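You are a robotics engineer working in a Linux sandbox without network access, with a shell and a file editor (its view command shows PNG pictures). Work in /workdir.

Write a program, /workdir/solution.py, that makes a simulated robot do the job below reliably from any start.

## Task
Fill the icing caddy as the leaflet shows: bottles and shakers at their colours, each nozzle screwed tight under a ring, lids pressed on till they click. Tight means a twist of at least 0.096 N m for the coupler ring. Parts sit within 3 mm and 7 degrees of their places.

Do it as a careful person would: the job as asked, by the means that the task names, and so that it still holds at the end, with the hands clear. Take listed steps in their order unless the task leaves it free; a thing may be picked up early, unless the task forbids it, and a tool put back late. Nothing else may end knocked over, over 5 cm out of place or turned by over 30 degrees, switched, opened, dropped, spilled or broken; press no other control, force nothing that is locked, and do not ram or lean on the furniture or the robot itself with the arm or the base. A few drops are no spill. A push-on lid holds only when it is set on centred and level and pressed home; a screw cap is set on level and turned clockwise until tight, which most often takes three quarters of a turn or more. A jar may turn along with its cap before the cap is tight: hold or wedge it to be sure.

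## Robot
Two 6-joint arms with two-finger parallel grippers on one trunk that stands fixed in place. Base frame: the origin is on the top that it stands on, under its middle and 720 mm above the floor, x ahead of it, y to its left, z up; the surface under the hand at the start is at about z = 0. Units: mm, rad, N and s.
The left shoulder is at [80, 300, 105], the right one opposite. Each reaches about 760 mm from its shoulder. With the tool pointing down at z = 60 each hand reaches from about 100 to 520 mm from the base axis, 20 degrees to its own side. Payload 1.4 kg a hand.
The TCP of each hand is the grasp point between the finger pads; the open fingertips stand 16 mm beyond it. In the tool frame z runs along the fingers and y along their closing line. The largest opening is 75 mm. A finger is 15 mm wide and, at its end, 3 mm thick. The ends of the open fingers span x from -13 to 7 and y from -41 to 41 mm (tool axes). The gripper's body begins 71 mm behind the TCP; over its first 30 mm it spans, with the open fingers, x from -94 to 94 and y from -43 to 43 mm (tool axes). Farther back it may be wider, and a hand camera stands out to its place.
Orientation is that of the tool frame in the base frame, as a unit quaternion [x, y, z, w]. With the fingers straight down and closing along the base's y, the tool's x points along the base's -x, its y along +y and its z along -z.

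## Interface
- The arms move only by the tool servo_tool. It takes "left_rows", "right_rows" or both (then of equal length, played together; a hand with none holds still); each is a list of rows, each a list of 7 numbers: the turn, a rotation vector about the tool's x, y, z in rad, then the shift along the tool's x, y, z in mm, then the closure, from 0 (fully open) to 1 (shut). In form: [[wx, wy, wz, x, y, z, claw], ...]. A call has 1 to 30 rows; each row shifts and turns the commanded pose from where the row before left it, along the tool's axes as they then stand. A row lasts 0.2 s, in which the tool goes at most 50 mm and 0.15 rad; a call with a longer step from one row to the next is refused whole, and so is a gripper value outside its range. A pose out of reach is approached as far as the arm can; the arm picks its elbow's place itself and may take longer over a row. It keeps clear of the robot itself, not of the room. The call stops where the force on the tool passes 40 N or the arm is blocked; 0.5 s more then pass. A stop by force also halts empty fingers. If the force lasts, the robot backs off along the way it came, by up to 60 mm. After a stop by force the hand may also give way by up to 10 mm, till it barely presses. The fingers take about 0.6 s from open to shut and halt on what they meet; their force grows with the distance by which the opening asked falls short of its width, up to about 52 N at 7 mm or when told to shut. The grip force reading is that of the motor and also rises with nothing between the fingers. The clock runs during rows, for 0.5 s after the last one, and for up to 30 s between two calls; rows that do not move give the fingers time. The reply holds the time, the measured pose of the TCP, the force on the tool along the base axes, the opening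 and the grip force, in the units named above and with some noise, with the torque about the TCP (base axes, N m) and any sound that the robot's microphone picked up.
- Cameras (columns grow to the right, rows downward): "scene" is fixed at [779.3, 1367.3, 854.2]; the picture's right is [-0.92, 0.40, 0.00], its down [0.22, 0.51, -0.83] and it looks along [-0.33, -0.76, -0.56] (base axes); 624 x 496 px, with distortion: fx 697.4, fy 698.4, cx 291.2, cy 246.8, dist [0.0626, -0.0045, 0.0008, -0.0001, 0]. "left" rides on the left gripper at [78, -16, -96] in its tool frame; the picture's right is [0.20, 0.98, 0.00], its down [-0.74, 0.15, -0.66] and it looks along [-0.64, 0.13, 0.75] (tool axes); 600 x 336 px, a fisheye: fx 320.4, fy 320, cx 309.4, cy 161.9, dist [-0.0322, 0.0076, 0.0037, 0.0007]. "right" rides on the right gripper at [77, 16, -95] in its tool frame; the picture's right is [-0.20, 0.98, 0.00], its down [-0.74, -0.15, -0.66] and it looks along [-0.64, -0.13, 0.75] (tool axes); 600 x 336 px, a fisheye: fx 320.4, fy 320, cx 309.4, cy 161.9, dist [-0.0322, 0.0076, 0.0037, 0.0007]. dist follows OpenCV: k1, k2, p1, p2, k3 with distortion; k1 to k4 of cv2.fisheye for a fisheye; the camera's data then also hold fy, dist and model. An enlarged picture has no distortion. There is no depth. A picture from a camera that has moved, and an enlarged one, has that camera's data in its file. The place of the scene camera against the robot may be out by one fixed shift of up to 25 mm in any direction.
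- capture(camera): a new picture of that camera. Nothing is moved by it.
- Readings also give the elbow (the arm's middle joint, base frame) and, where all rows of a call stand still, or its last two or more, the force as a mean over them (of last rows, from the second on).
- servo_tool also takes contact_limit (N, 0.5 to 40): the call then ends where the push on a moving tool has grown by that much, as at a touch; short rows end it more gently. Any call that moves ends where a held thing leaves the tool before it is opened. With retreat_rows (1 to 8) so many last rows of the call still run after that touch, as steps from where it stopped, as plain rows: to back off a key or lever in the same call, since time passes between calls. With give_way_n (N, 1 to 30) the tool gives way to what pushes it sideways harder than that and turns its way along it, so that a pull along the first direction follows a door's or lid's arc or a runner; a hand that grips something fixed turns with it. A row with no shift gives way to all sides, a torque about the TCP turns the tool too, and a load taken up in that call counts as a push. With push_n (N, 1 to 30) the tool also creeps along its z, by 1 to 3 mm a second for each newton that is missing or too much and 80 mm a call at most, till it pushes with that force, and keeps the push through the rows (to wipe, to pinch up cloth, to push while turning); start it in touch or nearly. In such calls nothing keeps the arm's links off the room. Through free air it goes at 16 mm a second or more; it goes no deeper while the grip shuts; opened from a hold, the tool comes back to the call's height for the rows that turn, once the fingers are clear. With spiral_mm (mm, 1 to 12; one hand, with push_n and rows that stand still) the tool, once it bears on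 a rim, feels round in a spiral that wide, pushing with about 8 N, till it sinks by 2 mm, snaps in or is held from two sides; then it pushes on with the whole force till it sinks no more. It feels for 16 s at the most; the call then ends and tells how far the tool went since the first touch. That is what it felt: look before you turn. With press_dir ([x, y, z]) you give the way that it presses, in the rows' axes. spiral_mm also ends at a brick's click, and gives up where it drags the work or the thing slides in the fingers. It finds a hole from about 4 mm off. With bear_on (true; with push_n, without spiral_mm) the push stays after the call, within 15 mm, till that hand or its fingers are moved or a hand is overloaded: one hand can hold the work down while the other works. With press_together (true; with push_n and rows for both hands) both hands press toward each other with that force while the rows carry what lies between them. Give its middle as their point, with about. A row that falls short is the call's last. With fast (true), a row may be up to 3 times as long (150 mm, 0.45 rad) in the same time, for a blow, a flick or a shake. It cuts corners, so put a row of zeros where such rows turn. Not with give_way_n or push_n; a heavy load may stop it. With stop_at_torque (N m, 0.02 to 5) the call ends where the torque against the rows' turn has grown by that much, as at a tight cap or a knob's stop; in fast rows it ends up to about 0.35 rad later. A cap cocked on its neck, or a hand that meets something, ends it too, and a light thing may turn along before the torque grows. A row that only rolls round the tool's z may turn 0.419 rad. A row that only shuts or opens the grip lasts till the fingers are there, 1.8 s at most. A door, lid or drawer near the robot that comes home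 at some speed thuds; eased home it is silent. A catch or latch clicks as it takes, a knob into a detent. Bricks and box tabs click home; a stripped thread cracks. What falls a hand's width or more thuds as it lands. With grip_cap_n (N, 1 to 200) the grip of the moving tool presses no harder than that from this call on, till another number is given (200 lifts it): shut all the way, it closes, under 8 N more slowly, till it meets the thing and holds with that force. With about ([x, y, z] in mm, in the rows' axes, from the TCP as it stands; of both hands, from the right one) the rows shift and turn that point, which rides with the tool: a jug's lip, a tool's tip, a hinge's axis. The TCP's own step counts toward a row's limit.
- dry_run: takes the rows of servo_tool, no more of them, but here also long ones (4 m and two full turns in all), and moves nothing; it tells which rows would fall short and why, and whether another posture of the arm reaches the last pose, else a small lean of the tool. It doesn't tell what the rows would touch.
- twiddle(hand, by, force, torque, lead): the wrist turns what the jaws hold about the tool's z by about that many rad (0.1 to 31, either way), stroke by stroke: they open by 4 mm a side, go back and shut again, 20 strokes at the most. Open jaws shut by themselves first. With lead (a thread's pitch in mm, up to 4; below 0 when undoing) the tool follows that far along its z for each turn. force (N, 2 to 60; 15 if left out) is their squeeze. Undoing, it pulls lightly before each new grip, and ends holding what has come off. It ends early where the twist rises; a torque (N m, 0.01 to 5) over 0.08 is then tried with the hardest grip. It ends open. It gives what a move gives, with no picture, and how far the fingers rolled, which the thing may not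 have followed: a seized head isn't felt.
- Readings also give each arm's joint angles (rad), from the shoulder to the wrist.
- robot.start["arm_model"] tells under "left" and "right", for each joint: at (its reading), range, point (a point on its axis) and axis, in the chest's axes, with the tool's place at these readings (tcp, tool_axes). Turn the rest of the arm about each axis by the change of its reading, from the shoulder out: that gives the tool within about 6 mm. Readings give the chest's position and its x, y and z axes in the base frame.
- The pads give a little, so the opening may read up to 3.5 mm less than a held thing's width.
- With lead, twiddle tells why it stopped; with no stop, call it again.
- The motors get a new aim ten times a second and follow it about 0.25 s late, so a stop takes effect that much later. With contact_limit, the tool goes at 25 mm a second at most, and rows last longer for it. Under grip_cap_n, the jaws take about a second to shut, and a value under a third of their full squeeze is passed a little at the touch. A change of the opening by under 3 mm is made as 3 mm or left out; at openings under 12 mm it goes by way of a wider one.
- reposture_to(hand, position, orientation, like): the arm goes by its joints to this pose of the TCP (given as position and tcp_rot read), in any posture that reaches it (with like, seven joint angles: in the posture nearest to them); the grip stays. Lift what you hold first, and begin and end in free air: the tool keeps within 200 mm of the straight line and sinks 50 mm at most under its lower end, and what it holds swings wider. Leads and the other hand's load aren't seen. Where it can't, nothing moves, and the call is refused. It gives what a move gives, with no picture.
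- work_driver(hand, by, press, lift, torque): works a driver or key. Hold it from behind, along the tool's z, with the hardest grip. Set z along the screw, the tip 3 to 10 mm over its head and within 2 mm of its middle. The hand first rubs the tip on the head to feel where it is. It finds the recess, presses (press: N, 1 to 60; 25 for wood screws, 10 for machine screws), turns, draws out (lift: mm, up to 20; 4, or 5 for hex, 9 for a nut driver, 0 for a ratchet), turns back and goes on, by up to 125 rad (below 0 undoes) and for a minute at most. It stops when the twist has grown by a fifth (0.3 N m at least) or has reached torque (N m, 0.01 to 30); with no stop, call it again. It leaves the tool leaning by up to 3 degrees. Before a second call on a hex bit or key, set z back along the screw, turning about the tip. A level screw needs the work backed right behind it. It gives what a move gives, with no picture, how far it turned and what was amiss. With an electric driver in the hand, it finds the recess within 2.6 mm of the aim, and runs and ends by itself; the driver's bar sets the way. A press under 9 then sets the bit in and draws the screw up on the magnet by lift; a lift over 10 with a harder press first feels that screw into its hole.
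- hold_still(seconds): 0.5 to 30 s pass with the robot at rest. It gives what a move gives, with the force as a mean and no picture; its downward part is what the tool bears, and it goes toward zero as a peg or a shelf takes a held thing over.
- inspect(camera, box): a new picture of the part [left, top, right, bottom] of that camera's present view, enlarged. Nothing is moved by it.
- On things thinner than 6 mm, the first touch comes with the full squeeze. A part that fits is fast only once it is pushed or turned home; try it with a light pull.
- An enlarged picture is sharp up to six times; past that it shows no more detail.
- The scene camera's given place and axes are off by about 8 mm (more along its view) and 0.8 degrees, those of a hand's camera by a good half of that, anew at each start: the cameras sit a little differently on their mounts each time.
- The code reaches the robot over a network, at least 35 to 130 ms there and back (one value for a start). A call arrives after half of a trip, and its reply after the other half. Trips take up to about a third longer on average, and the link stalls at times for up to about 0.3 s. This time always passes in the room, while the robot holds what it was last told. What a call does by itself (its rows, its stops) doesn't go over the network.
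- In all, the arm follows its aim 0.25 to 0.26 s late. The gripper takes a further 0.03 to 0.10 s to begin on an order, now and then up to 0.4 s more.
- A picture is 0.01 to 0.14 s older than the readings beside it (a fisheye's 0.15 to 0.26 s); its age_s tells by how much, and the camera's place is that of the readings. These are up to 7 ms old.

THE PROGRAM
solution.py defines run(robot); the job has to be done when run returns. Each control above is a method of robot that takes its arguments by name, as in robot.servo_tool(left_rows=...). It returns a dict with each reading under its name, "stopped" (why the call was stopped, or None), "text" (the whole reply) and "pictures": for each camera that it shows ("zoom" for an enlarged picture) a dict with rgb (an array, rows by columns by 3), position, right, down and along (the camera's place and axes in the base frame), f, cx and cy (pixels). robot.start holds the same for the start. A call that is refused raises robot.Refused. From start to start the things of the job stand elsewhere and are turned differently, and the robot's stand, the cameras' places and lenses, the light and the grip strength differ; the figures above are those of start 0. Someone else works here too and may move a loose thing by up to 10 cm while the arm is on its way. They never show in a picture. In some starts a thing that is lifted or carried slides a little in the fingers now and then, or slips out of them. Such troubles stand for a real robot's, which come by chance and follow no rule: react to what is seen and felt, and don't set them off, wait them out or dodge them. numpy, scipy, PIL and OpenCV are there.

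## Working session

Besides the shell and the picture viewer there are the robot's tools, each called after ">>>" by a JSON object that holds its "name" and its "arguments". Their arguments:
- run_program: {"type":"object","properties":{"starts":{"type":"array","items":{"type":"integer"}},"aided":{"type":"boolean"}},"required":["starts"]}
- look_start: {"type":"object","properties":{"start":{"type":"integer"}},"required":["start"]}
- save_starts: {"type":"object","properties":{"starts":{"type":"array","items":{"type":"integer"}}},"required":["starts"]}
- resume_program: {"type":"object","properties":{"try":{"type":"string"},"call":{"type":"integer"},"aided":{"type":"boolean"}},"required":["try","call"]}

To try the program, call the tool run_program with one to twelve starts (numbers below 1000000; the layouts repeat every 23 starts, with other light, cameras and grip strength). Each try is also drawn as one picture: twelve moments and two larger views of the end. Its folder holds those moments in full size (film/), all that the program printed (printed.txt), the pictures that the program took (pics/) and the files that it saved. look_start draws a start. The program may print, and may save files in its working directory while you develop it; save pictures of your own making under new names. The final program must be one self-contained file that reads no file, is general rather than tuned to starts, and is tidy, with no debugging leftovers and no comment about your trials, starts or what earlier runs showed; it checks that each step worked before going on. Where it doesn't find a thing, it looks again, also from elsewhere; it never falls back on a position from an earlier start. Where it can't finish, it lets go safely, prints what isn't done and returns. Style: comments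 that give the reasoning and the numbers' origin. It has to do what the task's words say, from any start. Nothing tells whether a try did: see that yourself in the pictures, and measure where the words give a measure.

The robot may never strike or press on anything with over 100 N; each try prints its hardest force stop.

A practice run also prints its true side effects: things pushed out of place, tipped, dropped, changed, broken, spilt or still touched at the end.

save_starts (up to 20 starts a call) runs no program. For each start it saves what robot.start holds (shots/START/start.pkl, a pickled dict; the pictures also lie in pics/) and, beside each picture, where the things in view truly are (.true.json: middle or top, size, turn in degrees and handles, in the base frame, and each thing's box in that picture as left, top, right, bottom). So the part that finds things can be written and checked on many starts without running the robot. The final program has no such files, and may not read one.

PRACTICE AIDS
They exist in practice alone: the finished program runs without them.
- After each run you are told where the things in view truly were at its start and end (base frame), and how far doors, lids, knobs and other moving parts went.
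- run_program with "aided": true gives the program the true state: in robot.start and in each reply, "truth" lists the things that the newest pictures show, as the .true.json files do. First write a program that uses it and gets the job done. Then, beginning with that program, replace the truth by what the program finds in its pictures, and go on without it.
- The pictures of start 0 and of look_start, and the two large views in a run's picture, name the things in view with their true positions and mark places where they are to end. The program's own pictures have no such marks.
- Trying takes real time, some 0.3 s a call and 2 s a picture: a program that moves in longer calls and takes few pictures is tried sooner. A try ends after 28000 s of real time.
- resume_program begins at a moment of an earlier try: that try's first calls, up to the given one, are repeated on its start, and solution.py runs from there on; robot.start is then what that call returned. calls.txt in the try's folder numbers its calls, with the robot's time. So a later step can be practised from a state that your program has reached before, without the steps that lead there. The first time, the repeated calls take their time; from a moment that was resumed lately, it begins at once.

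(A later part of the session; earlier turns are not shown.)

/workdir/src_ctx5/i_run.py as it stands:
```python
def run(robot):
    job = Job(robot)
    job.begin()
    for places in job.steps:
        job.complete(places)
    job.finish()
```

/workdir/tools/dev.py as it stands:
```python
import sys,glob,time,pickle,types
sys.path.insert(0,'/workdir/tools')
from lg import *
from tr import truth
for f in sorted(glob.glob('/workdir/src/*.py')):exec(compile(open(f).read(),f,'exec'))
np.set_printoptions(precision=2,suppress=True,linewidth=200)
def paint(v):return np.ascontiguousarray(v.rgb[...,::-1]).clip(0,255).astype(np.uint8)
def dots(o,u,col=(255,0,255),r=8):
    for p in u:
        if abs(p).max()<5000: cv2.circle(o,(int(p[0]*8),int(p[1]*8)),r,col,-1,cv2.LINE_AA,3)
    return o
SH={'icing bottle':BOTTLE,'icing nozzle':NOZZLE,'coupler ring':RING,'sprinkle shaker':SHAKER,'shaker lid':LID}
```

```bash
cd /workdir; cat src/h_job.py src/i_run.py
```

```text
# ---------------------------------------------------------------------------------------------
# The job
# ---------------------------------------------------------------------------------------------
class Place:
    """Where a part is set on: at a point of the caddy, or of the part in the first of the places
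    that it needs filled.

    entry is how far above that seat the part could catch on a rim, clear how far above it the
    part passes over everything there, and sink how much farther it is screwed or pressed down.
    """

    def __init__(self, name, kind, needs, at, entry, clear=0.0, sink=0.0, label=None):
        self.name, self.kind, self.needs, self.at = name, kind, needs, at
        self.entry, self.clear, self.sink, self.label = entry, max(entry, clear), sink, label
        self.part, self.done, self.attempts = None, False, 0

    def support(self, world):
        return self.needs[0].part if self.needs else world.caddy

    def seat(self, world):
        return world.pose(self.support(world)) @ pose(p=self.at)

    def stack(self, world):
        """The things that show where the place is, from the bottom up. The caddy lies too far
        under a bottle's neck to be in a close picture of it."""
        return [world.caddy] * (self.kind not in (NOZZLES, RINGS)) + [p.part for p in self.needs]

    def surroundings(self, world):
        """Points round the place, enough for a picture to show the stack."""
        middle = apply(self.seat(world), UP * self.entry)
        if self.kind in (NOZZLES, RINGS):
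            return circle(25, middle, 8)[0]
        return circle(45, np.r_[middle[:2], MAT.height + CADDY.height], 8)[0]

    def filled(self):
        """Whether the part is where it is to end, by the task's 3 mm and 7 degrees."""
        return norm(self.part.local[:3, 3] - self.at + UP * self.sink) < 3 and lean(self.part.local) < 7 * DEG


def leaflet():
    """The places, step by step as the leaflet has them. The heights follow from the parts'
    shapes; those at which a ring meets its thread and a lid its catch were measured."""
    depth = CADDY.height - CADDY.floor
    bottles = [Place(f"{colour} bottle", BOTTLES, [], at - UP * depth, depth, label=i)
               for i, (colour, at) in enumerate(zip(("pink", "blue", "green", "orange"), CADDY.squares))]
    shakers = [Place(f"{colour} shaker", SHAKERS, [], at - UP * depth, depth, label=i)
               for i, (colour, at) in enumerate(zip(("red", "purple", "brown"), CADDY.rounds), 4)]
    nozzles = [Place(f"nozzle of the {b.name}", NOZZLES, [b], UP * 78, 8) for b in bottles]
    rings = [Place(f"ring of the {b.name}", RINGS, [b, nozzle], UP * 75.5, 8, clear=34.5, sink=7)
             for b, nozzle in zip(bottles, nozzles)]
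    lids = [Place(f"lid of the {s.name}", LIDS, [s], UP * 45.5, 6.5, sink=1) for s in shakers]
    return [bottles, nozzles, rings, shakers, lids]


class Hand:
    """What the hand does with a part."""

    SQUEEZE = 25  # N: holds any part well, and is half of what the fingers can do
    TWIST = 0.15  # N m: the 0.096 asked for, and a margin for the friction in the reading
    RING_GRIP = 32  # N: the pads slip on a ring at about 0.008 N m for each newton
    THREAD = 2.3  # mm a turn: a ring sinks by 7 mm in three turns

    def __init__(self, eyes, planner):
        self.eyes, self.planner, self.pilot = eyes, planner, eyes.pilot
        self.world, self.arm = eyes.world, eyes.world.arm
        self.band = None  # by which the last part was taken

    def find_again(self, thing, *others, also=()):
        """Look at a part that the hand has come to; someone may have moved it meanwhile."""
        if self.eyes.look(*others, thing, also=also)[-1] is False:
            if not thing.parent:
                self.world.lose(thing)
            raise Trouble(f"a {thing.kind.name} is no longer where it was")

    def line_up(self, thing, wanted, depth, *others, also=()):
        """Check that the fingertips stand at a part as wanted() has it, and mend that. The pads
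        are 12 mm wide, so 2 mm aside do no harm; depth is how far off they may be in height."""
        world, tips = self.world, UP * Gripper.TIP
        for patience in (1, 1, 1.3, 1.7):
            world.loosen(thing, spread(0, 0, 0.5, 0.7))
            self.find_again(thing, *others, also=also)
            miss = apply(world.pose(world.hand), tips) - apply(wanted(), tips)
            log("pickmiss", step_between(wanted(), world.pose(world.hand)))
            if norm(miss[:2]) < 2.2 * patience and abs(miss[2]) < depth * patience:
                return
            self.pilot.settle(wanted(), 5)
        raise Trouble(f"the fingers cannot be brought to a {thing.kind.name}")

    def approach(self, thing, tool, opening, rise):
        """Come down on a part from so high above, to a tool pose planned for where it was seen."""
        world, pilot, planned = self.world, self.pilot, self.world.pose(thing)

        def wanted():
            T = world.pose(thing)
            if thing.kind is not BOTTLES:  # a round part's spin means nothing
                T = pose(turn_onto(planned[:3, 2], T[:3, 2]) @ planned[:3, :3], T[:3, 3])
            return T @ inverse(planned) @ tool

        pilot.travel(pilot.reach(shifted(tool, UP * rise)), opening)
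        if not thing.parent:
            world.loosen(thing, spread(0, 2, 2, 0))
        self.find_again(thing)
        pilot.straight(shifted(wanted(), UP * (rise - 12)), 0.3)
        pilot.straight(wanted(), 0.2)
        self.line_up(thing, wanted, 1.5)

    def pick(self, thing, band, tool):
        world, arm = self.world, self.arm
        self.band = band
        self.approach(thing, tool, band.opening, self.rise_over(thing, tool))
        arm.grip(1.0, grip_cap_n=self.SQUEEZE)
        log("grip", arm.reply)
        if abs(arm.opening - band.width) > 5:
            self.let_go()
            world.lose(thing)
            raise Trouble(f"the fingers missed a {thing.kind.name}")
        # The pads centre the part between them and turn it square to them.
        held = world.relative(thing, world.hand)[0]
        pad = apply(inverse(held), UP * (Gripper.TIP - 5))[2] * UP
        R = turn_onto(held[:3, 2], unit(held[:3, 2] * [1, 0, 1])) @ held[:3, :3]
        if len(band.tools[0]) == 4:
            R = R @ about(2, wrap(bearing(R[1]), np.pi / 2))
        world.put(thing, pose(R, apply(held, pad) * [1, 0, 1] - R @ pad),
                  np.diag(np.square([0.6 * DEG, 2 * DEG, 1 * DEG, 1.2, 0.3, 1.0])), world.hand)
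        world.held = thing
        self.pilot.rise(20, 0.25)
        self.check_hold()

    def check_hold(self, *others, also=()):
        """See how the part sits in the fingers; it may have slid along the pads or pivoted.
        Tells what the same picture shows of the other things."""
        thing = self.world.held
        for slid in (0.3, 4):
            self.world.loosen(thing, np.diag(np.square([0, slid * 2 * DEG, 0, slid, 0, slid])))
            held, *seen = self.eyes.look(thing, *others, also=also)
            if held:
                return seen
        raise Trouble(f"the {thing.kind.name} is not to be seen in the fingers")

    def open(self):
        self.arm.grip(1 - self.band.opening / Arm.OPEN)

    def let_go(self):
        """Ease the push, and open."""
        self.arm.push(UP * 0)
        self.world.held = None
        self.open()

    def rise_over(self, thing, tool):
        """How far a tool has to rise for its fingertips to be well clear of a part."""
        top = apply(self.world.pose(thing), thing.shape.skin)[:, 2].max()
        return max(top + 15 - apply(tool, UP * Gripper.TIP)[2], 28)

    def set_down(self, T):
        """Set the held part down on the mat, in a pose like T."""
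        world, pilot, thing = self.world, self.pilot, self.world.held
        T = self.planner.delivery(thing, T, self.band, 0)
        pilot.travel(pilot.reach(shifted(T, UP * 22) @ inverse(thing.local)))
        with contextlib.suppress(Trouble):
            self.check_hold()
        pilot.straight(shifted(T, UP * 6) @ inverse(thing.local), 0.2)
        pilot.straight(shifted(T, UP * -2.5) @ inverse(thing.local), 0.1, learn=False)
        T, rise = world.pose(thing), self.rise_over(thing, world.pose(world.hand))
        log("down", T)
        if lean(T) < 0.7:
            T = pose(turn_onto(T[:3, 2], UP) @ T[:3, :3], T[:3, 3])
        world.put(thing, *world.resting(thing.kind, T, 4))
        self.let_go()
        pilot.rise(rise)
        if self.eyes.look(thing) != [True]:
            world.lose(thing)

    def put_aside(self):
        """Set the held part down wherever that can be done, if need be just as it is held."""
        thing = self.world.held
        poses = [T for T, _ in self.planner.halts(thing)]
        for T in poses + [self.planner.as_held(thing, T) for T in poses[::len(poses) // 3]]:
            if self.world.held:
                with contextlib.suppress(Trouble):
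                    self.set_down(T)

    def insert(self, place):
        """Bring the held part over its place, and lower it in; gives its spin there. Chamfers
        and the soft arm forgive about 2 mm; the last look has to show it well within that."""
        world, pilot, thing, aim = self.world, self.pilot, self.world.held, np.zeros(3)

        def tool(height):
            return shifted(place.seat(world), aim + UP * height) @ spin @ inverse(thing.local)

        def miss():
            return step_between(place.seat(world) @ spin, world.pose(thing))

        def look(*needed):
            """One thing of the stack shows where the place is; none that is needed may be gone."""
            world.loosen(place.support(world), spread(0.2 * bool(place.needs), 0.1, 0.2, 0))
            stack = place.stack(world)
            seen = dict(zip(stack, self.check_hold(*stack, also=[place.surroundings(world)])))
            if not any(seen.values()) or any(seen[need.part] is False for need in needed):
                raise Trouble(f"the place of the {place.name} is not as it should be")

        for _ in range(3):
            spin = inverse(place.seat(world)) @ self.planner.delivery(
                thing, place.seat(world), self.band, place.entry + 3)
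            pilot.travel(pilot.reach(tool(place.clear + 16)))
            look(*place.needs)
            if place.clear > place.entry:
                pilot.straight(tool(place.clear + 3), 0.2)
                pilot.straight(tool(place.entry + 14), 0.15)
            for _ in range(4):
                pilot.settle(tool(place.entry + 5), 5)
                look()
                log("hover", miss())
                if norm(miss()[3:5] - aim[:2]) < 1.3:
                    break
            if place.kind is LIDS:  # it has to keep level under the push
                self.arm.grip(1.0, grip_cap_n=200)
            pilot.straight(tool(-4), 0.08, learn=False)
            self.check_hold()
            log("pushed", miss(), self.arm.reply)
            if miss()[5] < 3.2:
                return spin
            # The side that caught is raised. A cap has to go toward it, a peg away from it.
            raised = np.cross(UP, miss()[:3])
            aim += unit(raised) * min(norm(raised) / (3 * DEG), 1) * (1.5 if place.needs else -1.5)
            pilot.rise(place.clear + 16 - miss()[5], 0.2)
            self.check_hold()
        raise Trouble(f"the {place.name} does not go in")

    def press(self, clicks):
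        """Press down harder and harder till there is a click more than so many. The task gives
        30 N at most; the joints' friction takes a few."""
        for force in (14, 19, 23, 27, 33):
            if self.arm.clicks == clicks:
                self.arm.push(-UP * force)
                log("reply", self.arm.reply)
        return self.arm.clicks > clicks

    def screw(self, place):
        """Turn a ring that is on its thread, stroke by stroke, till the twist is there twice
        running. The robot's own twiddle opens the jaws too wide for the nozzles next to it."""
        world, pilot, ring, stops, turned = self.world, self.pilot, place.part, 0, 0.0
        grasp = self.band.tools[0, 0]

        def tool(turn):
            """The hand straight over the ring, turned so far clockwise."""
            return pose(world.pose(ring.parent)[:3, :3] @ about(2, -turn), world.pose(ring)[:3, 3]) @ grasp

        def turn_now():
            """The hand's present turn, counted as the stroke's are."""
            turn = bearing(grasp[:3, 0]) - bearing(world.relative(world.hand, ring.parent)[0][:3, 0])
            expected = first + pilot.here()[5] - pilot.reach(tool(first))[5]
            return expected + wrap(turn - expected)

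        def arc(start, end):
            return np.linspace(start, end, int(abs(end - start) / 0.15) + 2)[1:]

        while stops < 2 and turned < 2 * place.sink / self.THREAD * 2 * np.pi:
            first, last = self.planner.stroke(ring, tool)
            pilot.straight(tool(turn_now()), 0.2)
            pilot.along([tool(turn) for turn in arc(turn_now(), first)], 0.9)
            self.line_up(ring, lambda: tool(first), 2.5, ring.parent, also=[place.surroundings(world)])
            log("ring", ring.local[:3, 3], first, last - first)
            self.arm.grip(1.0, grip_cap_n=self.RING_GRIP)
            if ring.local[2, 3] > place.at[2] - 1:  # the thread takes only under a push
                self.arm.push(-UP * 10)
                self.arm.push(UP * 0)
            start = turn_now()
            pilot.along([shifted(tool(turn), -UP * (turn - start) / (2 * np.pi) * self.THREAD)
                         for turn in arc(start, last)], 0.8, learn=False, stop_at_torque=self.TWIST)
            reply, rolled = self.arm.reply, turn_now() - start
            turned += max(rolled, 0.5)
            log("reply", reply)
            log("rolled", rolled, turned)
            self.open()
            sunk = min(rolled / (2 * np.pi) * self.THREAD, ring.local[2, 3] - place.at[2] + place.sink)
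            world.put(ring, shifted(ring.local, -UP * sunk), spread(1, 1, 0.5, 1), ring.parent)
            world.loosen(ring.parent, spread(0.7, 1, 0.4, 0))
            stops = (stops * (rolled < 0.4) + 1) * bool(reply["stopped"])
        return stops == 2

    def fit(self, place):
        """Put the held part in its place and make it fast."""
        world, thing, clicks = self.world, self.world.held, self.arm.clicks
        spin = self.insert(place)
        fast = place.kind is not LIDS or self.press(clicks)
        world.put(thing, pose(p=place.at) @ spin, spread(1.5, 2, 0.8, 1.5), place.support(world))
        place.part = thing
        self.let_go()
        self.leave(place, self.screw(place) if place.kind is RINGS else fast)

    def fasten(self, place):
        """Come back to a ring that is not tight, or press a lid on with the shut fingertips."""
        thing, clicks, self.band = place.part, self.arm.clicks, place.kind.bands[0]
        tool = self.planner.grasps(thing, self.world.pose(thing), held=True)[1][0][1]
        if place.kind is RINGS:
            self.approach(thing, tool, self.band.opening, 50)
            self.leave(place, self.screw(place))
        else:
            top = apply(self.world.pose(thing), UP * (LID.height + 2))
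            self.approach(thing, shifted(tool, top - apply(tool, UP * Gripper.TIP)), 0, 25)
            self.leave(place, self.press(clicks))

    def leave(self, place, fast):
        """Rise from a part that was put in its place, and see how it sits."""
        world, thing = self.world, place.part
        self.pilot.rise(self.rise_over(thing, world.pose(world.hand)) + place.clear - place.entry)
        seen = self.eyes.look(*place.stack(world), thing, also=[place.surroundings(world)])
        log("placed", seen, step_between(pose(p=place.at - UP * place.sink), thing.local))
        if not seen[-1]:
            world.loosen(thing, spread(4, 0, 1.5, 3))
        if not (seen[-1] and place.filled() or self.eyes.confirm(thing)):
            world.lose(thing)
            raise Trouble(f"the {place.name} did not stay in its place")
        place.done = fast and place.filled()
        if not place.filled() and place.kind is not RINGS:  # it will be taken and set in again
            world.put(thing, world.pose(thing), spread(2, 2, 2, 2))
            place.part = None
        if not place.done:
            raise Trouble(f"the {place.name} does not sit right")


class Job:
    ATTEMPTS = 8  # moves for one place; a part that lies badly takes three without any mishap

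    def __init__(self, robot):
        scene = robot.start["pictures"]["scene"]
        eye, along = np.array(scene["position"]), np.array(scene["along"])
        middle = eye - along * eye[2] / along[2]  # the scene camera is aimed at the work
        self.arm = Arm(robot, "left" if middle[1] > 0 else "right")
        self.world = World(self.arm, robot.start)
        self.room = Room(self.world, robot.start)
        self.pilot = Pilot(self.world, self.room)
        self.eyes, self.planner = Eyes(robot, self.pilot), Planner(self.pilot)
        self.hand = Hand(self.eyes, self.planner)
        self.steps = leaflet()
        self.places = sum(self.steps, [])

    def lookouts(self):
        """Points of the table all round the arm, those ahead of the robot first."""
        base = self.arm.chain.base * [1, 1, 0]
        return [base + 340 * heading(b * DEG) for b in (-25, 0, -55, 30, 60, -85)]

    def begin(self):
        self.arm.follow(([[self.arm.q[0], -0.15, 1.5, 1.4, 0, 0]], 1))  # straight up and back
        self.eyes.look_at_fingers()
        self.eyes.find_caddy(self.lookouts())
        self.room.unknown = 110
        self.eyes.search(KINDS)
        self.room.unknown = 0

    def open_places(self):
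        """The places that can be worked on, of the earliest step that has any."""
        for place in self.places:
            if place.part not in self.world.things or not place.part.parent:
                place.part, place.done = None, False
        for step in self.steps:
            places = [place for place in step if not place.done and place.attempts < self.ATTEMPTS
                      and all(need.done for need in place.needs)]
            if places:
                return places
        return []

    def pairs(self, places):
        """The loose parts that could go to these places, each with its place."""
        parts = self.world.loose(places[0].kind)
        if places[0].label is None:
            return [(part, places[0]) for part in parts]
        empty = [place for place in self.places if place.kind is places[0].kind and not place.part]
        apart = [norm(part.colour - self.eyes.labels[place.label]) for part in parts for place in empty]
        log("colours", np.round(apart, 2).tolist())
        matches = zip(*linear_sum_assignment(np.reshape(apart, (len(parts), len(empty))) ** 2))
        return [(parts[i], empty[j]) for i, j in matches if empty[j] in places]

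    def choose(self, pairs):
        """The easiest next move for one of these parts; None if there is none."""
        for _ in range(8):
            plans = [(*self.planner.plan(part, place, False), part, place) for part, place in pairs]
            if min((plan[0] for plan in plans), default=0) > 2 * Planner.HALT:
                plans += [(*self.planner.plan(part, place, True), part, place) for part, place in pairs]
            cost, *plan = min(plans, key=lambda plan: plan[0], default=[np.inf])
            if np.isinf(cost):
                return None
            log("plan", cost, plan)
            band, tool, _, part, _ = plan
            if self.pilot.allowed(tool, band.opening) and self.pilot.allowed(
                    shifted(tool, UP * self.hand.rise_over(part, tool)), band.opening):
                break
            self.planner.failed.append(tool)
        return plan

    def advance(self, places):
        """Move one part on: into its place, to where it can be taken better, or fast."""
        world, kind = self.world, places[0].kind
        for place in places:
            if place.part:
                place.attempts += 2
                return self.hand.fasten(place)
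        if world.lost is not None or not self.pairs(places):
            near, world.lost = world.lost, None
            self.eyes.search([kind], near)
        plan = self.choose(self.pairs(places))
        if not plan:
            for place in places:
                place.attempts += self.ATTEMPTS / 2
            for part in world.loose(kind):  # they may be wrongly seen, so they are sought anew
                world.lose(part)
            raise Trouble(f"no {kind.name} is to be found within reach")
        band, tool, halt, part, place = plan
        place.attempts += 1
        self.planner.failed.append(tool)
        self.hand.pick(part, band, tool)
        self.planner.failed.pop()
        if halt is None:
            self.hand.fit(place)
        else:
            self.hand.set_down(halt)

    def get_clear(self):
        """Rise from whatever the hand is at, and put down what it holds."""
        with contextlib.suppress(Trouble):
            if not self.world.held and self.hand.band and 10 < self.arm.opening < self.hand.band.width + 3:
                self.hand.let_go()
            self.pilot.rise(45)
        if self.world.held:
            self.hand.put_aside()
        if self.world.held:
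            raise Trouble(f"the {self.world.held.kind.name} cannot be put down")

    def check_caddy(self):
        """See that the caddy is where it was, and all that was put in is still there."""
        world, eyes, caddy = self.world, self.eyes, self.world.caddy
        world.loosen(caddy, spread(0, 1.5, 4, 0))
        self.pilot.lookout(caddy.local[:3, 3], 380)
        view = View(eyes.picture(apply(caddy.local, CADDY.border[0]), 25))
        if not eyes.refit(view, caddy):
            eyes.find_caddy([caddy.local[:3, 3], *self.lookouts()])
            view = View(eyes.picture(apply(caddy.local, CADDY.border[0]), 25))
        parts = [place.part for place in self.places if place.part in world.things]
        for part in [part for part in parts if eyes.refit(view, part, 0.3) is False]:
            if part in world.things and not eyes.confirm(part):
                print(f"a {part.kind.name} has left its place")
                world.lose(part)

    def work(self):
        """Go on while there is a place to work on. After any trouble, and at the end, the
        caddy is looked over."""
        while places := self.open_places():
            log("checkpoint")
            try:
                self.advance(places)
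                if not self.open_places():
                    self.check_caddy()
            except Exception as trouble:  # a refused call or a failed fit is got over likewise
                print(trouble)
                log("TROUBLE", trouble)
                self.get_clear()
                self.check_caddy()

    def finish(self):
        """Leave the hand empty, high and clear of everything."""
        if self.world.held:  # it could not be carried off, so it is lowered till it rests
            self.pilot.straight(self.planner.as_held(self.world.held, self.world.pose(self.world.held))
                                @ inverse(self.world.held.local), 0.1, learn=False, contact_limit=12)
            self.hand.let_go()
            self.pilot.rise(60)
        if self.world.caddy:
            self.pilot.lookout(self.world.caddy.local[:3, 3], 380)
def run(robot):
    job = Job(robot)
    for stage in (job.begin, job.work):
        try:
            stage()
        except (Trouble, robot.Refused) as trouble:
            print(trouble)
            break
    with contextlib.suppress(Trouble, robot.Refused):
        job.finish()
    undone = [place.name for place in job.places if not place.done]
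    print("Not done: " + ", ".join(undone) if undone else "The caddy is filled.")
```

```bash
cd /workdir; cat src/b_shapes.py src/c_vision.py
```

```text
# ---------------------------------------------------------------------------------------------
# Shapes. Each has its foot at the origin and gives its signed distance, and its outline as seen
# from an eye (points with tangents).
# ---------------------------------------------------------------------------------------------
def line(a, b, pitch=2.0):
    a, b = np.asarray(a, float), np.asarray(b, float)
    count = max(1, round(norm(b - a) / pitch))
    along = (np.arange(count)[:, None] + 0.5) / count
    return a + along * (b - a), np.tile(unit(b - a), (count, 1))


def circle(radius, centre, count):
    a = np.arange(count) * 2 * np.pi / count
    out = np.c_[np.cos(a), np.sin(a), 0 * a]
    return centre + radius * out, np.cross(UP, out)


def joined(edges):
    return tuple(np.concatenate(part) for part in zip(*edges))


class Solid:
    @property
    def size(self):
        """The radius of a ball round the shape's middle that holds it."""
        return np.hypot(self.radius, self.height / 2)

    def outline(self, eye):
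        """The edges that the body does not hide itself."""
        points, tangents = self.edges(eye)
        way = np.geomspace(1, self.height + self.radius, 20)[:, None]
        sight = points[:, None] + unit(eye - points)[:, None] * way
        free = self.distance(sight).min(1) > -0.25
        return points[free], tangents[free]


class Turned(Solid):
    """A body of revolution. The profile (r, z) runs outward along the foot, up, and inward.

    Rims show where they stand against the background; those named as creases show all round,
    and so do the painted marks (circles as radius and centre).
    """

    CELL = 0.2  # mm between the entries of the distance table

    def __init__(self, profile, creases=(), marks=()):
        self.profile = profile = np.array(profile, float)
        self.radius, self.height = profile.max(0)
        sides = unit(np.roll(profile, -1, 0) - profile)
        normals = sides[:, ::-1] * [1, -1]
        self.walls = [(a, b, n) for a, b, n in zip(profile, profile[1:], normals)
                      if n[0] > 0.3 and norm(b - a) > 3]
        rims = []
        for i, (r, z) in enumerate(profile):
            if r > 0:
                points, tangents = circle(r, UP * z, int(16 + 2 * r))
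                out = np.cross(tangents, UP)
                faces = np.stack([out * n[0] + UP * n[1] for n in (normals[i - 1], normals[i])], 1)
                rims.append((points, tangents, faces, np.full(len(points), i in creases)))
        for r, centre in marks:
            points, tangents = circle(r, np.array(centre), int(4 + 3 * r))
            rims.append((points, tangents, np.tile(UP, (len(points), 2, 1)),
                         np.ones(len(points), bool)))
        self.rims = joined(rims)
        self.skin = self.rims[0]
        r, z = np.meshgrid(np.arange(0, self.radius + 4, self.CELL),
                           np.arange(-4, self.height + 4, self.CELL), indexing="ij")
        across_axis = np.where(profile * [1, 0] + [0, 1] == 0, -20, profile)
        self.table = polygon_distance(np.stack([r, z], -1), across_axis)

    def distance(self, points):
        at = np.stack([np.hypot(points[..., 0], points[..., 1]), points[..., 2] + 4], -1) / self.CELL
        cell = np.clip(np.round(at), 0, np.array(self.table.shape) - 1).astype(int)
        beyond = np.maximum(norm(at - cell) - 1, 0) * self.CELL
        return self.table[cell[..., 0], cell[..., 1]] + beyond

    def edges(self, eye):
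        points, tangents, faces, crease = self.rims
        facing = np.einsum("nki,ni->nk", faces, eye - points) > 0
        shows = (facing[:, 0] != facing[:, 1]) | (crease & facing[:, 0])
        edges = [(points[shows], tangents[shows])]
        for a, b, n in self.walls:  # a cone's two lines that the sight grazes
            cosine = (a[0] - n[1] / n[0] * (eye[2] - a[1])) / max(np.hypot(*eye[:2]), 1e-6)
            for side in (-1, 1) if abs(cosine) < 1 else ():
                out = heading(bearing(eye) + side * np.arccos(cosine))
                edges.append(line(out * a[0] + UP * a[1], out * b[0] + UP * b[1]))
        return joined(edges)


class Bottle(Solid):
    """A square body with rounded edges under a turned neck."""

    def __init__(self, width, shoulder, rounding, neck):
        self.neck, self.rounding, self.middle = neck, rounding, UP * shoulder / 2
        self.core = np.array([width, width, shoulder]) / 2 - rounding
        self.radius, self.height = norm(self.core[:2]) + rounding, neck.height
        self.skin = np.vstack([neck.skin] + [rectangle(UP * z, (width / 2,) * 2, 4)[0]
                                             for z in np.linspace(0, shoulder, 4)])

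    def distance(self, points):
        return np.minimum(box_distance(points - self.middle, self.core) - self.rounding,
                          self.neck.distance(points))

    def edges(self, eye):
        edges = [self.neck.edges(eye)]
        for axis, *signs in itertools.product(range(3), (-1, 1), (-1, 1)):
            way, quadrant = np.eye(3)[axis], np.insert(signs, axis, 0)
            middle = self.middle + quadrant * self.core
            out = unit(np.cross(way, eye - middle))
            out *= np.sign(out @ quadrant)
            if (out * quadrant).min() >= 0:  # the sight grazes this rounded edge
                middle = middle + self.rounding * out
                edges.append(line(middle - way * self.core, middle + way * self.core, 3))
        return joined(edges)


def rectangle(centre, half, pitch):
    corners = np.add(centre, np.array([[1, 1, 0], [-1, 1, 0], [-1, -1, 0], [1, -1, 0]]) * [*half, 0])
    return joined([line(a, b, pitch) for a, b in zip(corners, np.roll(corners, -1, 0))])


class Board(Solid):
    """A flat slab of which the upper face's border shows."""

    def __init__(self, length, width, height):
        self.half = np.array([length, width, height]) / 2
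        self.radius, self.height = norm(self.half[:2]), height
        self.border = rectangle(UP * height, self.half[:2], 7)

    def distance(self, points):
        return box_distance(points - UP * self.half, self.half)

    def outline(self, eye):
        return self.border


class Caddy(Board):
    """The block with a row of square pockets and a row of round ones, each above its label."""

    def __init__(self):
        super().__init__(260.0, 132.0, 28.0)
        self.floor, self.square, self.round = 6.0, 21.0, 17.0  # the pockets' floor and half widths
        self.squares = np.array([[x, 34, self.height] for x in (-96, -32, 32, 96)])
        self.rounds = np.array([[x, -30, self.height] for x in (-64, 0, 64)])
        self.labels = np.vstack([self.squares - [0, 30.5, 0], self.rounds - [0, 26.4, 0]])
        self.border = joined([self.border]
                             + [rectangle(p, (self.square,) * 2, 5) for p in self.squares]
                             + [circle(self.round, p, 22) for p in self.rounds]
                             + [rectangle(p, (17.15, 5.55), 4) for p in self.labels])

    def distance(self, points):
        plan = points[..., None, :2]
        wall = np.minimum(np.abs(plan - self.squares[:, :2]).max(-1).min(-1) - self.square,
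                          norm(plan - self.rounds[:, :2]).min(-1) - self.round)
        return np.maximum(super().distance(points), -np.maximum(wall, self.floor - points[..., 2]))


class Gripper(Solid):
    """The gripper in the tool's frame, as measured in the cameras' pictures."""

    TIP, FRONT = 16.0, 6.9  # the fingertips' z; the x of the fingers' straight side
    radius, height = 95.0, -90.0  # a ball round fingers and body, as for the other shapes
    # Corners of a finger, with y counted outward from the opening, and the edges that show.
    CORNERS = np.array([[6.77, 2.55, 16], [6.92, 7.25, -11.24], [6.6, 24.94, -53],
                        [-5.82, -0.18, 16], [-53.76, 2.24, -39], [6.23, 0.07, 16]])
    EDGES = ((0, 1), (1, 2), (3, 4), (5, 3))

    def __init__(self, opening):
        self.opening = opening

    @staticmethod
    def thickness(z):
        return np.interp(z, [-53, -11.2, 16], [25, 7.25, 2.55])

    @staticmethod
    def back(z):
        return np.interp(z, [-52, -48, 16], [-88, -62, -5.8])

    def distance(self, points):
        x, y, z = np.moveaxis(points, -1, 0)
        y = np.abs(y) - self.opening / 2
        finger = np.max([-y, y - self.thickness(z), x - self.FRONT, 0.75 * (self.back(z) - x),
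                         z - self.TIP, -75 - z], 0)
        return np.minimum(finger, box_distance(points - [-41, 0, -85], [50, 44, 16]))

    def outline(self, eye):
        edges = []
        for side, (i, j) in itertools.product((-1, 1), self.EDGES):
            a, b = (self.CORNERS[[i, j]] + [0, self.opening / 2, 0]) * [1, side, 1]
            edges.append(line(a + 0.08 * (b - a), b - 0.12 * (b - a), 2.5))
        return joined(edges)

    def balls(self, camera):
        """Balls (x, y, z, radius) that stand for the hand; the fingers are a skin of points."""
        balls = []
        for z in (16, 11, 5, -2, -11, -20, -30, -40, -51):
            across = np.linspace(self.back(z), self.FRONT, int(2 - self.back(z) / 6.5))
            skin = [(x, self.thickness(z)) for x in across] + [(x, 0) for x in across[[0, -1]]]
            balls += [(x, side * (y + self.opening / 2), z, 0) for x, y in skin for side in (-1, 1)]
        balls += itertools.product(np.linspace(-80, -2, 5), (-32, -11, 11, 32), [-81], [13])
        balls += [(-44, 0, z, 31) for z in (-110, -135)]  # the roll motor
        lens = camera + [10, 0, -3]
        balls += [(*p, 7) for p in np.linspace([-16, 0, -118], lens, 8)] + [(*lens, 16)]
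        return np.array(balls, float)


# The parts, with their sizes as measured in close pictures (their outer sizes are round numbers).
BOTTLE = Bottle(40, 62, 3.7, Turned(
    [(0, 62), (12.3, 62), (12.3, 77.5), (7.9, 77.5), (7.9, 84.5), (6.35, 86), (0, 86)],
    creases=[1], marks=[(5, (0, 0, 86))]))
NOZZLE = Turned([(0, 0), (11.87, 0), (11.87, 1.7), (9.77, 1.7), (9.77, 11), (3.63, 32), (0, 32)],
                creases=[1, 2, 3, 5], marks=[(2.32, (0, 0, 32))])
RING = Turned([(13, 0), (17.05, 0), (17.05, 15), (10.45, 15), (10.45, 11), (13, 11)],
              creases=[1, 2, 3])
SHAKER = Turned([(0, 0), (14.9, 0), (16, 1.1), (16, 42.7), (14.9, 43.8), (14, 43.8), (14, 49.6),
                 (11.6, 52), (0, 52)], creases=[5], marks=[(11.6, (0, 0, 52))])
LID = Turned([(0, 0), (17.25, 0), (17.25, 11.6), (15.85, 13), (0, 13)], creases=[1],
             marks=[(1.65, UP * 13 + 7.2 * (k > 0) * heading(k * np.pi / 4)) for k in range(9)])
CADDY = Caddy()
MAT = Board(780, 300, 6)
PLATE = Board(72, 200, 14)  # under an arm's column


# ---------------------------------------------------------------------------------------------
# Pictures, and the fit of a shape's edges to a picture
# ---------------------------------------------------------------------------------------------
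def camera_pose(picture):
    """The pose that a picture's data give; the axes are rounded there, so they are squared up."""
    U, _, Vt = np.linalg.svd(np.c_[picture["right"], picture["down"], picture["along"]])
    return pose(U @ Vt, picture["position"])


def disc(radius):
    return cv2.getStructuringElement(cv2.MORPH_ELLIPSE, (2 * radius + 1,) * 2)


def all_round(support, ways):
    """The mean of an outline's support, which is low unless its edges show in every direction.
    So a long straight edge, which suits one side of any shape, earns little."""
    groups = np.equal.outer(ways // 2, range(4)).astype(np.float32)
    counts = groups.sum(0)
    means = support @ groups / np.maximum(counts, 1)
    return np.exp(np.log(means + 0.05) @ np.sqrt(counts) / np.sqrt(counts).sum()) - 0.05


class View:
    """A picture with its lens. Points are in the camera's frame."""

    def __init__(self, picture, scale=1.0):
        self.given = camera_pose(picture)
        self.model, self.dist = picture.get("model"), picture.get("dist")
        self.rgb = picture["rgb"].astype(np.float32)
        self.f = np.array([picture["f"], picture.get("fy", picture["f"])], float)
        self.centre = np.array([picture["cx"], picture["cy"]], float)
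        self.size = np.array(self.rgb.shape[1::-1])
        if scale < 0.95:
            size = np.round(self.size * scale).astype(int)
            self.rgb = cv2.resize(self.rgb, tuple(size), interpolation=cv2.INTER_AREA)
            self.f = self.f * size / self.size
            self.centre = (self.centre + 0.5) * size / self.size - 0.5
            self.size = size
        # Logarithmic brightness makes an edge in the shade count like one in the light.
        self.image = cv2.GaussianBlur(100 * np.log(self.rgb + 40), (0, 0), 0.8)
        self.maps = {}

    def pixel(self, points):
        x, y, z = np.moveaxis(points, -1, 0)
        k = self.dist
        if self.model == "fisheye":
            r = np.maximum(np.hypot(x, y), 1e-9)
            angle = np.arctan2(r, z)
            a = np.minimum(angle, 1.3) ** 2
            gain = angle / r * (1 + a * (k[0] + a * (k[1] + a * (k[2] + a * k[3]))))
        else:
            gain = 1 / np.maximum(z, 1e-3)
            if self.model:  # the tangential terms come to less than half a pixel
                a = np.minimum((x * x + y * y) * gain * gain, 2)
                gain = gain * (1 + a * (k[0] + a * (k[1] + a * k[4])))
        return np.stack([x * gain, y * gain], -1) * self.f + self.centre

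    def meets(self, camera, pixel, height):
        """Where the ray through a pixel of an enlarged picture comes down to a height."""
        ray = camera[:3, :3] @ unit(np.r_[(pixel - self.centre) / self.f, 1])
        return camera[:3, 3] + ray * (height - camera[2, 3]) / min(ray[2], -0.1)

    def outline(self, shape, T):
        """A shape's outline at the pose T: points, their pixels, and the normals there."""
        points, tangents = shape.outline(inverse(T)[:3, 3])
        points, tangents = apply(T, points), tangents @ T[:3, :3].T
        keep = np.abs((tangents * unit(points)).sum(1)) < 0.93  # not where seen end on
        points, tangents = points[keep], tangents[keep]
        pixels = self.pixel(points)
        return points, pixels, unit(self.pixel(points + 0.05 * tangents) - pixels)[:, ::-1] * [-1, 1]

    def holds(self, pixels, border=3):
        return ((pixels > border) & (pixels < self.size - 1 - border)).all(-1)

    def sample(self, layer, pixels):
        grid = pixels.astype(np.float32).reshape(-1, pixels.shape[-2], 2)
        values = cv2.remap(layer, grid, None, cv2.INTER_LINEAR, borderMode=cv2.BORDER_REPLICATE)
        return values.reshape(pixels.shape[:-1] + layer.shape[2:])

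    def edge_maps(self, slack):
        """For 8 directions, how surely (0 to 1) such an edge lies within slack pixels."""
        if not self.maps:
            gx, gy = cv2.Sobel(self.image, -1, 1, 0) / 8, cv2.Sobel(self.image, -1, 0, 1) / 8
            xx, xy, yy = (cv2.transform(a, np.ones((1, 3))) for a in (gx * gx, gx * gy, gy * gy))
            power = xx + yy + 1e-6
            # Shadows and highlights have wide slopes; only a narrow crest of slope is an edge.
            crest = cv2.morphologyEx(np.sqrt(power), cv2.MORPH_TOPHAT, disc(2))
            # Most of a picture is plain, so a low quantile of the slope measures the grain.
            self.faint = max(0.8, 2.2 * np.sqrt(np.quantile(power[::3, ::3], 0.35)))
            self.sure = crest ** 2 / (crest ** 2 + np.float32(self.faint) ** 2)
            twice_cos, twice_sin = (xx - yy) / power, 2 * xy / power
            along = [np.maximum(twice_cos * c + twice_sin * s, 0)
                     for c, s, _ in np.float32([heading(k * np.pi / 4) for k in range(8)])]
            self.maps[0] = np.stack([a * a * a * self.sure for a in along])
        if slack not in self.maps:
            self.maps[slack] = np.stack([
                cv2.blur(cv2.dilate(m, disc(slack - 1)), (2 * slack + 1,) * 2) if slack > 1 else
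                cv2.GaussianBlur(m, (3, 3), 0) for m in self.maps[0]])
        return self.maps[slack]

    @staticmethod
    def way(normals):
        return np.round(np.arctan2(normals[:, 1], normals[:, 0]) * 8 / np.pi).astype(int) % 8

    def support(self, pixels, normals, slack):
        """The edge maps' values at pixels, each for the direction of its normal."""
        way = self.way(normals)
        at = np.clip(np.round(pixels).astype(int), 0, self.size - 1)
        return self.edge_maps(slack).take((way * self.size[1] + at[..., 1]) * self.size[0] + at[..., 0])

    def seek(self, pixels, normals, reach):
        """Offset along each normal of the likeliest edge within reach, and its weight."""
        self.edge_maps(0)
        offsets = np.arange(-reach - 1, reach + 1.01, 0.5)
        line = pixels[:, None] + offsets[:, None] * normals[:, None]
        along = (normals[:, ::-1] * [1, -1])[:, None]
        profile = sum(self.sample(self.image, line + d * along) for d in (-2, 0, 2)) / 3
        slope, offsets = norm(profile[:, 2:] - profile[:, :-2]), offsets[1:-1]
        before, here, after = slope[:, :-2], slope[:, 1:-1], slope[:, 2:]
        sure = self.sample(self.sure, line[:, 2:-2])
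        merit = ((here >= before) & (here > after)) * sure * here ** 0.25 \
            * np.exp(-0.5 * (offsets[1:-1] / reach) ** 2)
        best = np.arange(len(pixels)), merit.argmax(1)
        a, b, c = before[best], here[best], after[best]
        offset = offsets[1:-1][best[1]] + 0.25 * (a - c) / np.minimum(a - 2 * b + c, -1e-6)
        found = merit[best] > 0
        return offset * found, found * sure[best]


class Fit:
    """Fits a shape's pose in a camera's frame, given a guess and that guess's covariance.

    hidden(points) tells which points other things cover. Afterwards: pose, score (0 to 1, the
    share of the outline in view that lies on edges), shown (the share that is in view), and the
    measurement in information form (information, pull) about the guess.
    """

    GRID = 3000  # the most poses that the coarse search tries

    def __init__(self, view, shape, guess, covariance, hidden=None, tries=4):
        self.view, self.shape, self.guess, self.hidden = view, shape, guess, hidden
        values, vectors = np.linalg.eigh(covariance)
        self.root = vectors * np.sqrt(np.maximum(values, 1e-14))
        self.pose, self.score, self.shown, self.merit = guess, 0.0, 0.0, -1.0
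        for start in self.search(tries):
            self.refine(start)

    def outline(self, T):
        points, pixels, normals = self.view.outline(self.shape, T)
        keep = self.view.holds(pixels)
        if self.hidden and keep.any():
            keep[keep] = ~self.hidden(points[keep])
        return points[keep], normals[keep], keep.sum() / max(len(keep), 1)

    def flow(self, T, points):
        """The points' pixels, and how these move with a step of the pose."""
        pixels = self.view.pixel(points)
        shift = np.stack([self.view.pixel(points + 0.01 * e) - pixels for e in np.eye(3)], -1) * 100
        return pixels, np.concatenate([np.cross((points - T[:3, 3])[:, None], shift), shift], -1)

    def search(self, tries):
        """The best distinct poses within three standard deviations, from coarse to fine."""
        points, normals, _ = self.outline(self.guess)
        if len(points) < 12:
            return []
        points, normals = (a[::1 + len(points) // 110] for a in (points, normals))
        pixels, flow = self.flow(self.guess, points)
        across = np.einsum("ni,nij->nj", normals, flow @ self.root) / np.sqrt(len(points))
        _, sigmas, ways = np.linalg.svd(across, full_matrices=False)  # pixels per deviation
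        flow = (flow @ self.root @ ways.T).reshape(-1, 6).T
        sigmas = np.maximum(sigmas, 1e-6)
        for slack in (1, 2, 3, 5, 8, 12, 18, 27):
            counts = np.floor(3 * sigmas / (1.3 * slack) + 0.3)
            if np.prod(2 * counts + 1) < 2 * self.GRID:
                break
        z = np.array(list(itertools.product(*(np.arange(-n, n + 1) for n in counts))))
        z = z * 1.3 * slack / sigmas
        z = z[norm(z) < 3.6]
        scatter = np.random.default_rng(0).normal(size=(40, 6)) * np.arange(40).clip(0, 1)[:, None]
        for slack in [s for s in (27, 18, 12, 8, 5, 3, 2, 1) if s <= slack]:
            moved = pixels + (z @ flow).reshape(len(z), -1, 2)
            merit = self.view.support(moved, normals, slack).mean(1) * (1 - 0.008 * norm(z) ** 2)
            best = []
            while len(best) < (tries if slack == 1 else 30) and merit.max() > 0:
                best.append(z[merit.argmax()])
                merit[norm((z - best[-1]) * sigmas) < max(slack, 2)] = 0
            if not best:
                return []
            z = (np.array(best)[:, None] + scatter * np.minimum(0.4 * slack / sigmas, 0.6))
            z = z.reshape(-1, 6)
        return [b @ ways for b in best]

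    def refine(self, z):
        """Pull the outline onto the nearest edges, with a reach that shrinks to two pixels."""
        T = stepped(self.guess, self.root @ z)
        for reach in (5, 3, 2, 2):
            if reach > 2:
                points, normals, shown = self.outline(T)
                if len(points) < 12:
                    return
                on_body = apply(inverse(T), points)
            pixels, flow = self.flow(T, apply(T, on_body))
            offset, sure = self.view.seek(pixels, normals, reach)
            J = np.einsum("ni,nij->nj", normals, flow)
            change = np.zeros(6)
            for _ in range(3):
                miss = offset - J @ self.root @ change
                # Neighbouring points err alike: all count as at most 60 points good to a pixel.
                weight = sure / (1 + (3 * miss / reach) ** 2) * min(1, 60 / len(points))
                H, g = J.T @ (J * weight[:, None]), J.T @ (weight * offset)
                change = np.linalg.solve(self.root.T @ H @ self.root + np.eye(6),
                                         self.root.T @ g - z)
            before, z = self.root @ z, z + change
            T = stepped(self.guess, self.root @ z)
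        on_edge = self.view.support(pixels + offset[:, None] * normals, normals, 0)
        score = all_round(on_edge * np.exp(-0.5 * miss ** 2), self.view.way(normals))
        merit = score * shown ** 0.25 * (1 - 0.006 * z @ z)
        if merit > self.merit:
            self.pose, self.score, self.shown, self.merit = T, score, shown, merit
            self.information, self.pull = H, g + H @ before
```

```bash
cd /workdir; cat exp/devlog.py exp/main.py tools/L.sh tools/ck.py tools/build.py; ls tools exp runs | head -150
```

```text
import pickle,time,os,sys,traceback,re
np.set_printoptions(precision=1,suppress=True,linewidth=200)
OUT=open('log.txt','w');J=[None];NCALL=[0];NF=[0]
def say(*a):print(NCALL[0],*a,file=OUT,flush=True)
def nm(t):return t.kind.name if t.kind else type(t.shape).__name__
def dg(m):return 'rot %s xyz %s'%(m[:3]/DEG,m[3:])
def snap(name,view,fit):
    o=np.ascontiguousarray(view.rgb[...,::-1]).clip(0,255).astype(np.uint8)
    for T,col in((fit.guess,(255,128,0)),(fit.pose,(255,0,255))):
        for p in view.pixel(fit.outline(T)[0]):cv2.circle(o,(int(p[0]*8),int(p[1]*8)),7,col,-1,cv2.LINE_AA,3)
    os.makedirs('fits',exist_ok=True);NF[0]+=1;cv2.imwrite('fits/%03d_%s_%d.jpg'%(NCALL[0],name,NF[0]),o)
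def short(r):
    s=J[0].arm.side;extra=[l for l in r['text'].split('\n') if not re.match(r'(left|right|chest|time)[_ :]',l)]
    return 't %s F %s M %s open %s gf %s %s %s'%(r.get('time'),r[s+'_wrist_force'],r[s+'_moment'],r[s+'_opening'],r[s+'_grip_force'],r['stopped'] or '',' | '.join(extra))
class Abort(BaseException):pass
NT=[0];MAXT=[5]
def log(tag,*a):
    W=J[0].world
    if tag=='TROUBLE':
        NT[0]+=1
        if not isinstance(a[0],Trouble):say(traceback.format_exc());NT[0]+=2
        if NT[0]>MAXT[0]:say('TROUBLE',a[0]);raise Abort
    if tag=='checkpoint':checkpoint(J[0])
    elif tag=='fit':
        t,f,v=a
        if f.shown>0:say('  fit',nm(t),'%.2f %.2f'%(f.score,f.shown),dg(step_between(f.guess,f.pose)))
        if f.shown>.05 and (W.held or f.score<.45):snap(nm(t),v,f)
    elif tag=='guess':
        k,f,v,c=a;say('    guess',k.name,int(lean(W.pose(W.camera)@f.pose)/DEG),'%.2f %.2f'%(f.score,f.shown),None if c is None else (c*100).round())
    elif tag=='found':
        t,f,v=a;say('found',nm(t),apply(t.local,UP*t.shape.height/2),int(lean(t.local)/DEG),'%.2f'%f.score,(t.colour*100).round());snap('found',v,f)
    elif tag=='move':say('  move',((J[0].arm.q-a[1])*1000).round(),short(a[0]))
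    elif tag=='plan':
        band,tool,halt,thing,place=a[1];say('PLAN',place.name,'%.1f'%a[0],'at',thing.local[:3,3],'lean',int(lean(thing.local)/DEG),'w',band.width,'q',W.chain.joints(tool).round(2).tolist(),'tilt',180-int(lean(tool)/DEG),'halt',None if halt is None else (halt[:3,3],int(lean(halt)/DEG)))
    elif tag in('pickmiss','hover','seated'):say(tag,dg(a[0]))
    elif tag=='pushed':say(tag,dg(a[0]))
    elif tag=='placed':say(tag,a[0],dg(a[1]))
    elif tag in('grip','reply'):say(tag,short(a[0]))
    elif tag=='down':say(tag,a[0][:3,3],int(lean(a[0])/DEG))
    else:say(tag,*[round(float(x),2) if isinstance(x,(float,np.floating)) else x for x in a])
class Rec:
    def __init__(s,r):s.r=r;s.start=r.start;s.Refused=r.Refused;s.f=open('replies.pkl','wb');pickle.dump(r.start,s.f)
    def __getattr__(s,name):
        def call(**kw):
            rep=getattr(s.r,name)(**kw);NCALL[0]+=1
            lite=dict(rep,pictures={k:{a:b for a,b in p.items() if a!='rgb'} for k,p in rep.get('pictures',{}).items()})
            pickle.dump((name,kw,lite),s.f);s.f.flush();return rep
        return call
def _names():return {id(v):k for k,v in _G.items() if isinstance(v,(type,Solid,Kind))}
_G=globals()
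def checkpoint(j):
    names=_names();os.makedirs('ck',exist_ok=True)
    class P(pickle.Pickler):
        def persistent_id(s,o):return 'ROBOT' if isinstance(o,Rec) else names.get(id(o)) if getattr(o,'__module__','').startswith('<') else None
    with open('ck/%d.pkl'%NCALL[0],'wb') as f:P(f).dump(j)
    say('CHECKPOINT',NCALL[0])
def resumed(robot):
    if robot.start.get('time',0)<1:return None
    run,n=open('/workdir/exp/resume.txt').read().split();NCALL[0]=int(n)
    class U(pickle.Unpickler):
        def persistent_load(s,k):return robot if k=='ROBOT' else _G[k]
    return U(open(f'/workdir/runs/{run}/ck/{n}.pkl','rb')).load()
def run(robot):
    robot=Rec(robot);j=J[0]=resumed(robot)
    try:
        if not j:j=J[0]=Job(robot);j.begin();say('cpu',time.process_time(),{k.name:len(j.world.all(k)) for k in KINDS})
        say('caddy',j.world.caddy.local[:3,3],bearing(j.world.caddy.local[:3,0])/DEG)
        j.work()
        j.finish()
        say('caddy',j.world.caddy.local[:3,3],bearing(j.world.caddy.local[:3,0])/DEG)
    except Abort:print('ABORT')
    except Exception:
        say(traceback.format_exc());print('CRASH',traceback.format_exc()[-300:])
    print('undone',len([p.name for p in j.places if not p.done]),'cpu',int(time.process_time()))
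#!/bin/bash
# L.sh RUN from to [filter-out]
awk -v a=$2 -v b=$3 '$1>=a && $1<=b' /workdir/runs/$1/log.txt | grep -v -E "${4:-ZZZ}|0.00 0.00 rot" | sed -E 's/ +/ /g; s/\[ /[/g; s/, /,/g' | cut -c1-${W:-140}
# helpers: load a checkpoint and replies of a run
import os
exec(open('/workdir/tools/dev.py').read())
def log(*a):pass
def replies(run):
    out=[];f=open(f'/workdir/runs/{run}/replies.pkl','rb')
    try:
        while 1:out.append(pickle.load(f))
    except EOFError:pass
    return out
def ckpt(run,n):
    class U(pickle.Unpickler):
        def persistent_load(s,k):return None if k=='ROBOT' else globals()[k]
    return U(open(f'/workdir/runs/{run}/ck/{n}.pkl','rb')).load()
def pictures(run):
    """call number -> picture dict with rgb"""
    import glob
    R=replies(run);files=sorted(glob.glob(f'/workdir/runs/{run}/pics/*_zoom.png'),key=lambda p:int(os.path.basename(p).split('_')[0]))
    calls=[i for i,r in enumerate(R) if i and r[0]=='inspect'];F=dict(zip(calls,files))
    return R,lambda n:dict(R[n][2]['pictures']['zoom'],rgb=cv2.imread(F[n])[...,::-1].copy())
import sys,glob
parts=sorted(glob.glob('/workdir/src/*.py'))+sys.argv[1:]
open('/workdir/solution.py','w').write('\n\n'.join(open(p).read().rstrip('\n')+'\n' for p in parts))
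exp:
a1.pkl
a1.py
a2.pkl
a2.py
a3.pkl
a3.py
a4.py
base.py
devlog.py
dr.py
e1.py
e2.py
e3.py
e4.py
e5.py
e6.py
e7.py
e8.py
e9.py
f1.py
g1.py
g2.py
h1.py
h2.pkl
h2.py
h3.py
h4.py
h5.py
h5_0.pkl
h5_7.pkl
h6.py
h7.py
k1.py
k2.py
k3.py
m1.py
main.py
n1.py
n2.py
n3.py
p1.py
q1.py
q2.py
q3.py
q4.py
q5.py
resume.txt
shapes0.py
t1.py
t2.py
t3.py
t4.py
vis0.py

runs:
003_start2
004_start3
005_start3
006_start20
007_start2
007_start3
007_start8
008_start2
008_start3
009_start0
009_start2
009_start3
010_start2
010_start3
011_start0
011_start2
012_start0
012_start14
012_start18
012_start2
012_start5
012_start7
013_start7
013_start8
014_start4
014_start7
014_start8
015_start7
015_start8
016_start7
016_start8
017_start7
018_start7
019_start7
020_start7
021_start7
022_start0
022_start3
022_start7
022_start8
023_start3
024_start0
024_start7
025_start0
025_start1
025_start2
025_start3
025_start7
025_start8
026_start1
027_start1
028_start1

tools:
L.sh
build.py
ck.py
dev.py
ed.py
lg.py
lint.py
looks.py
mont.py
replay.py
tr.py
```

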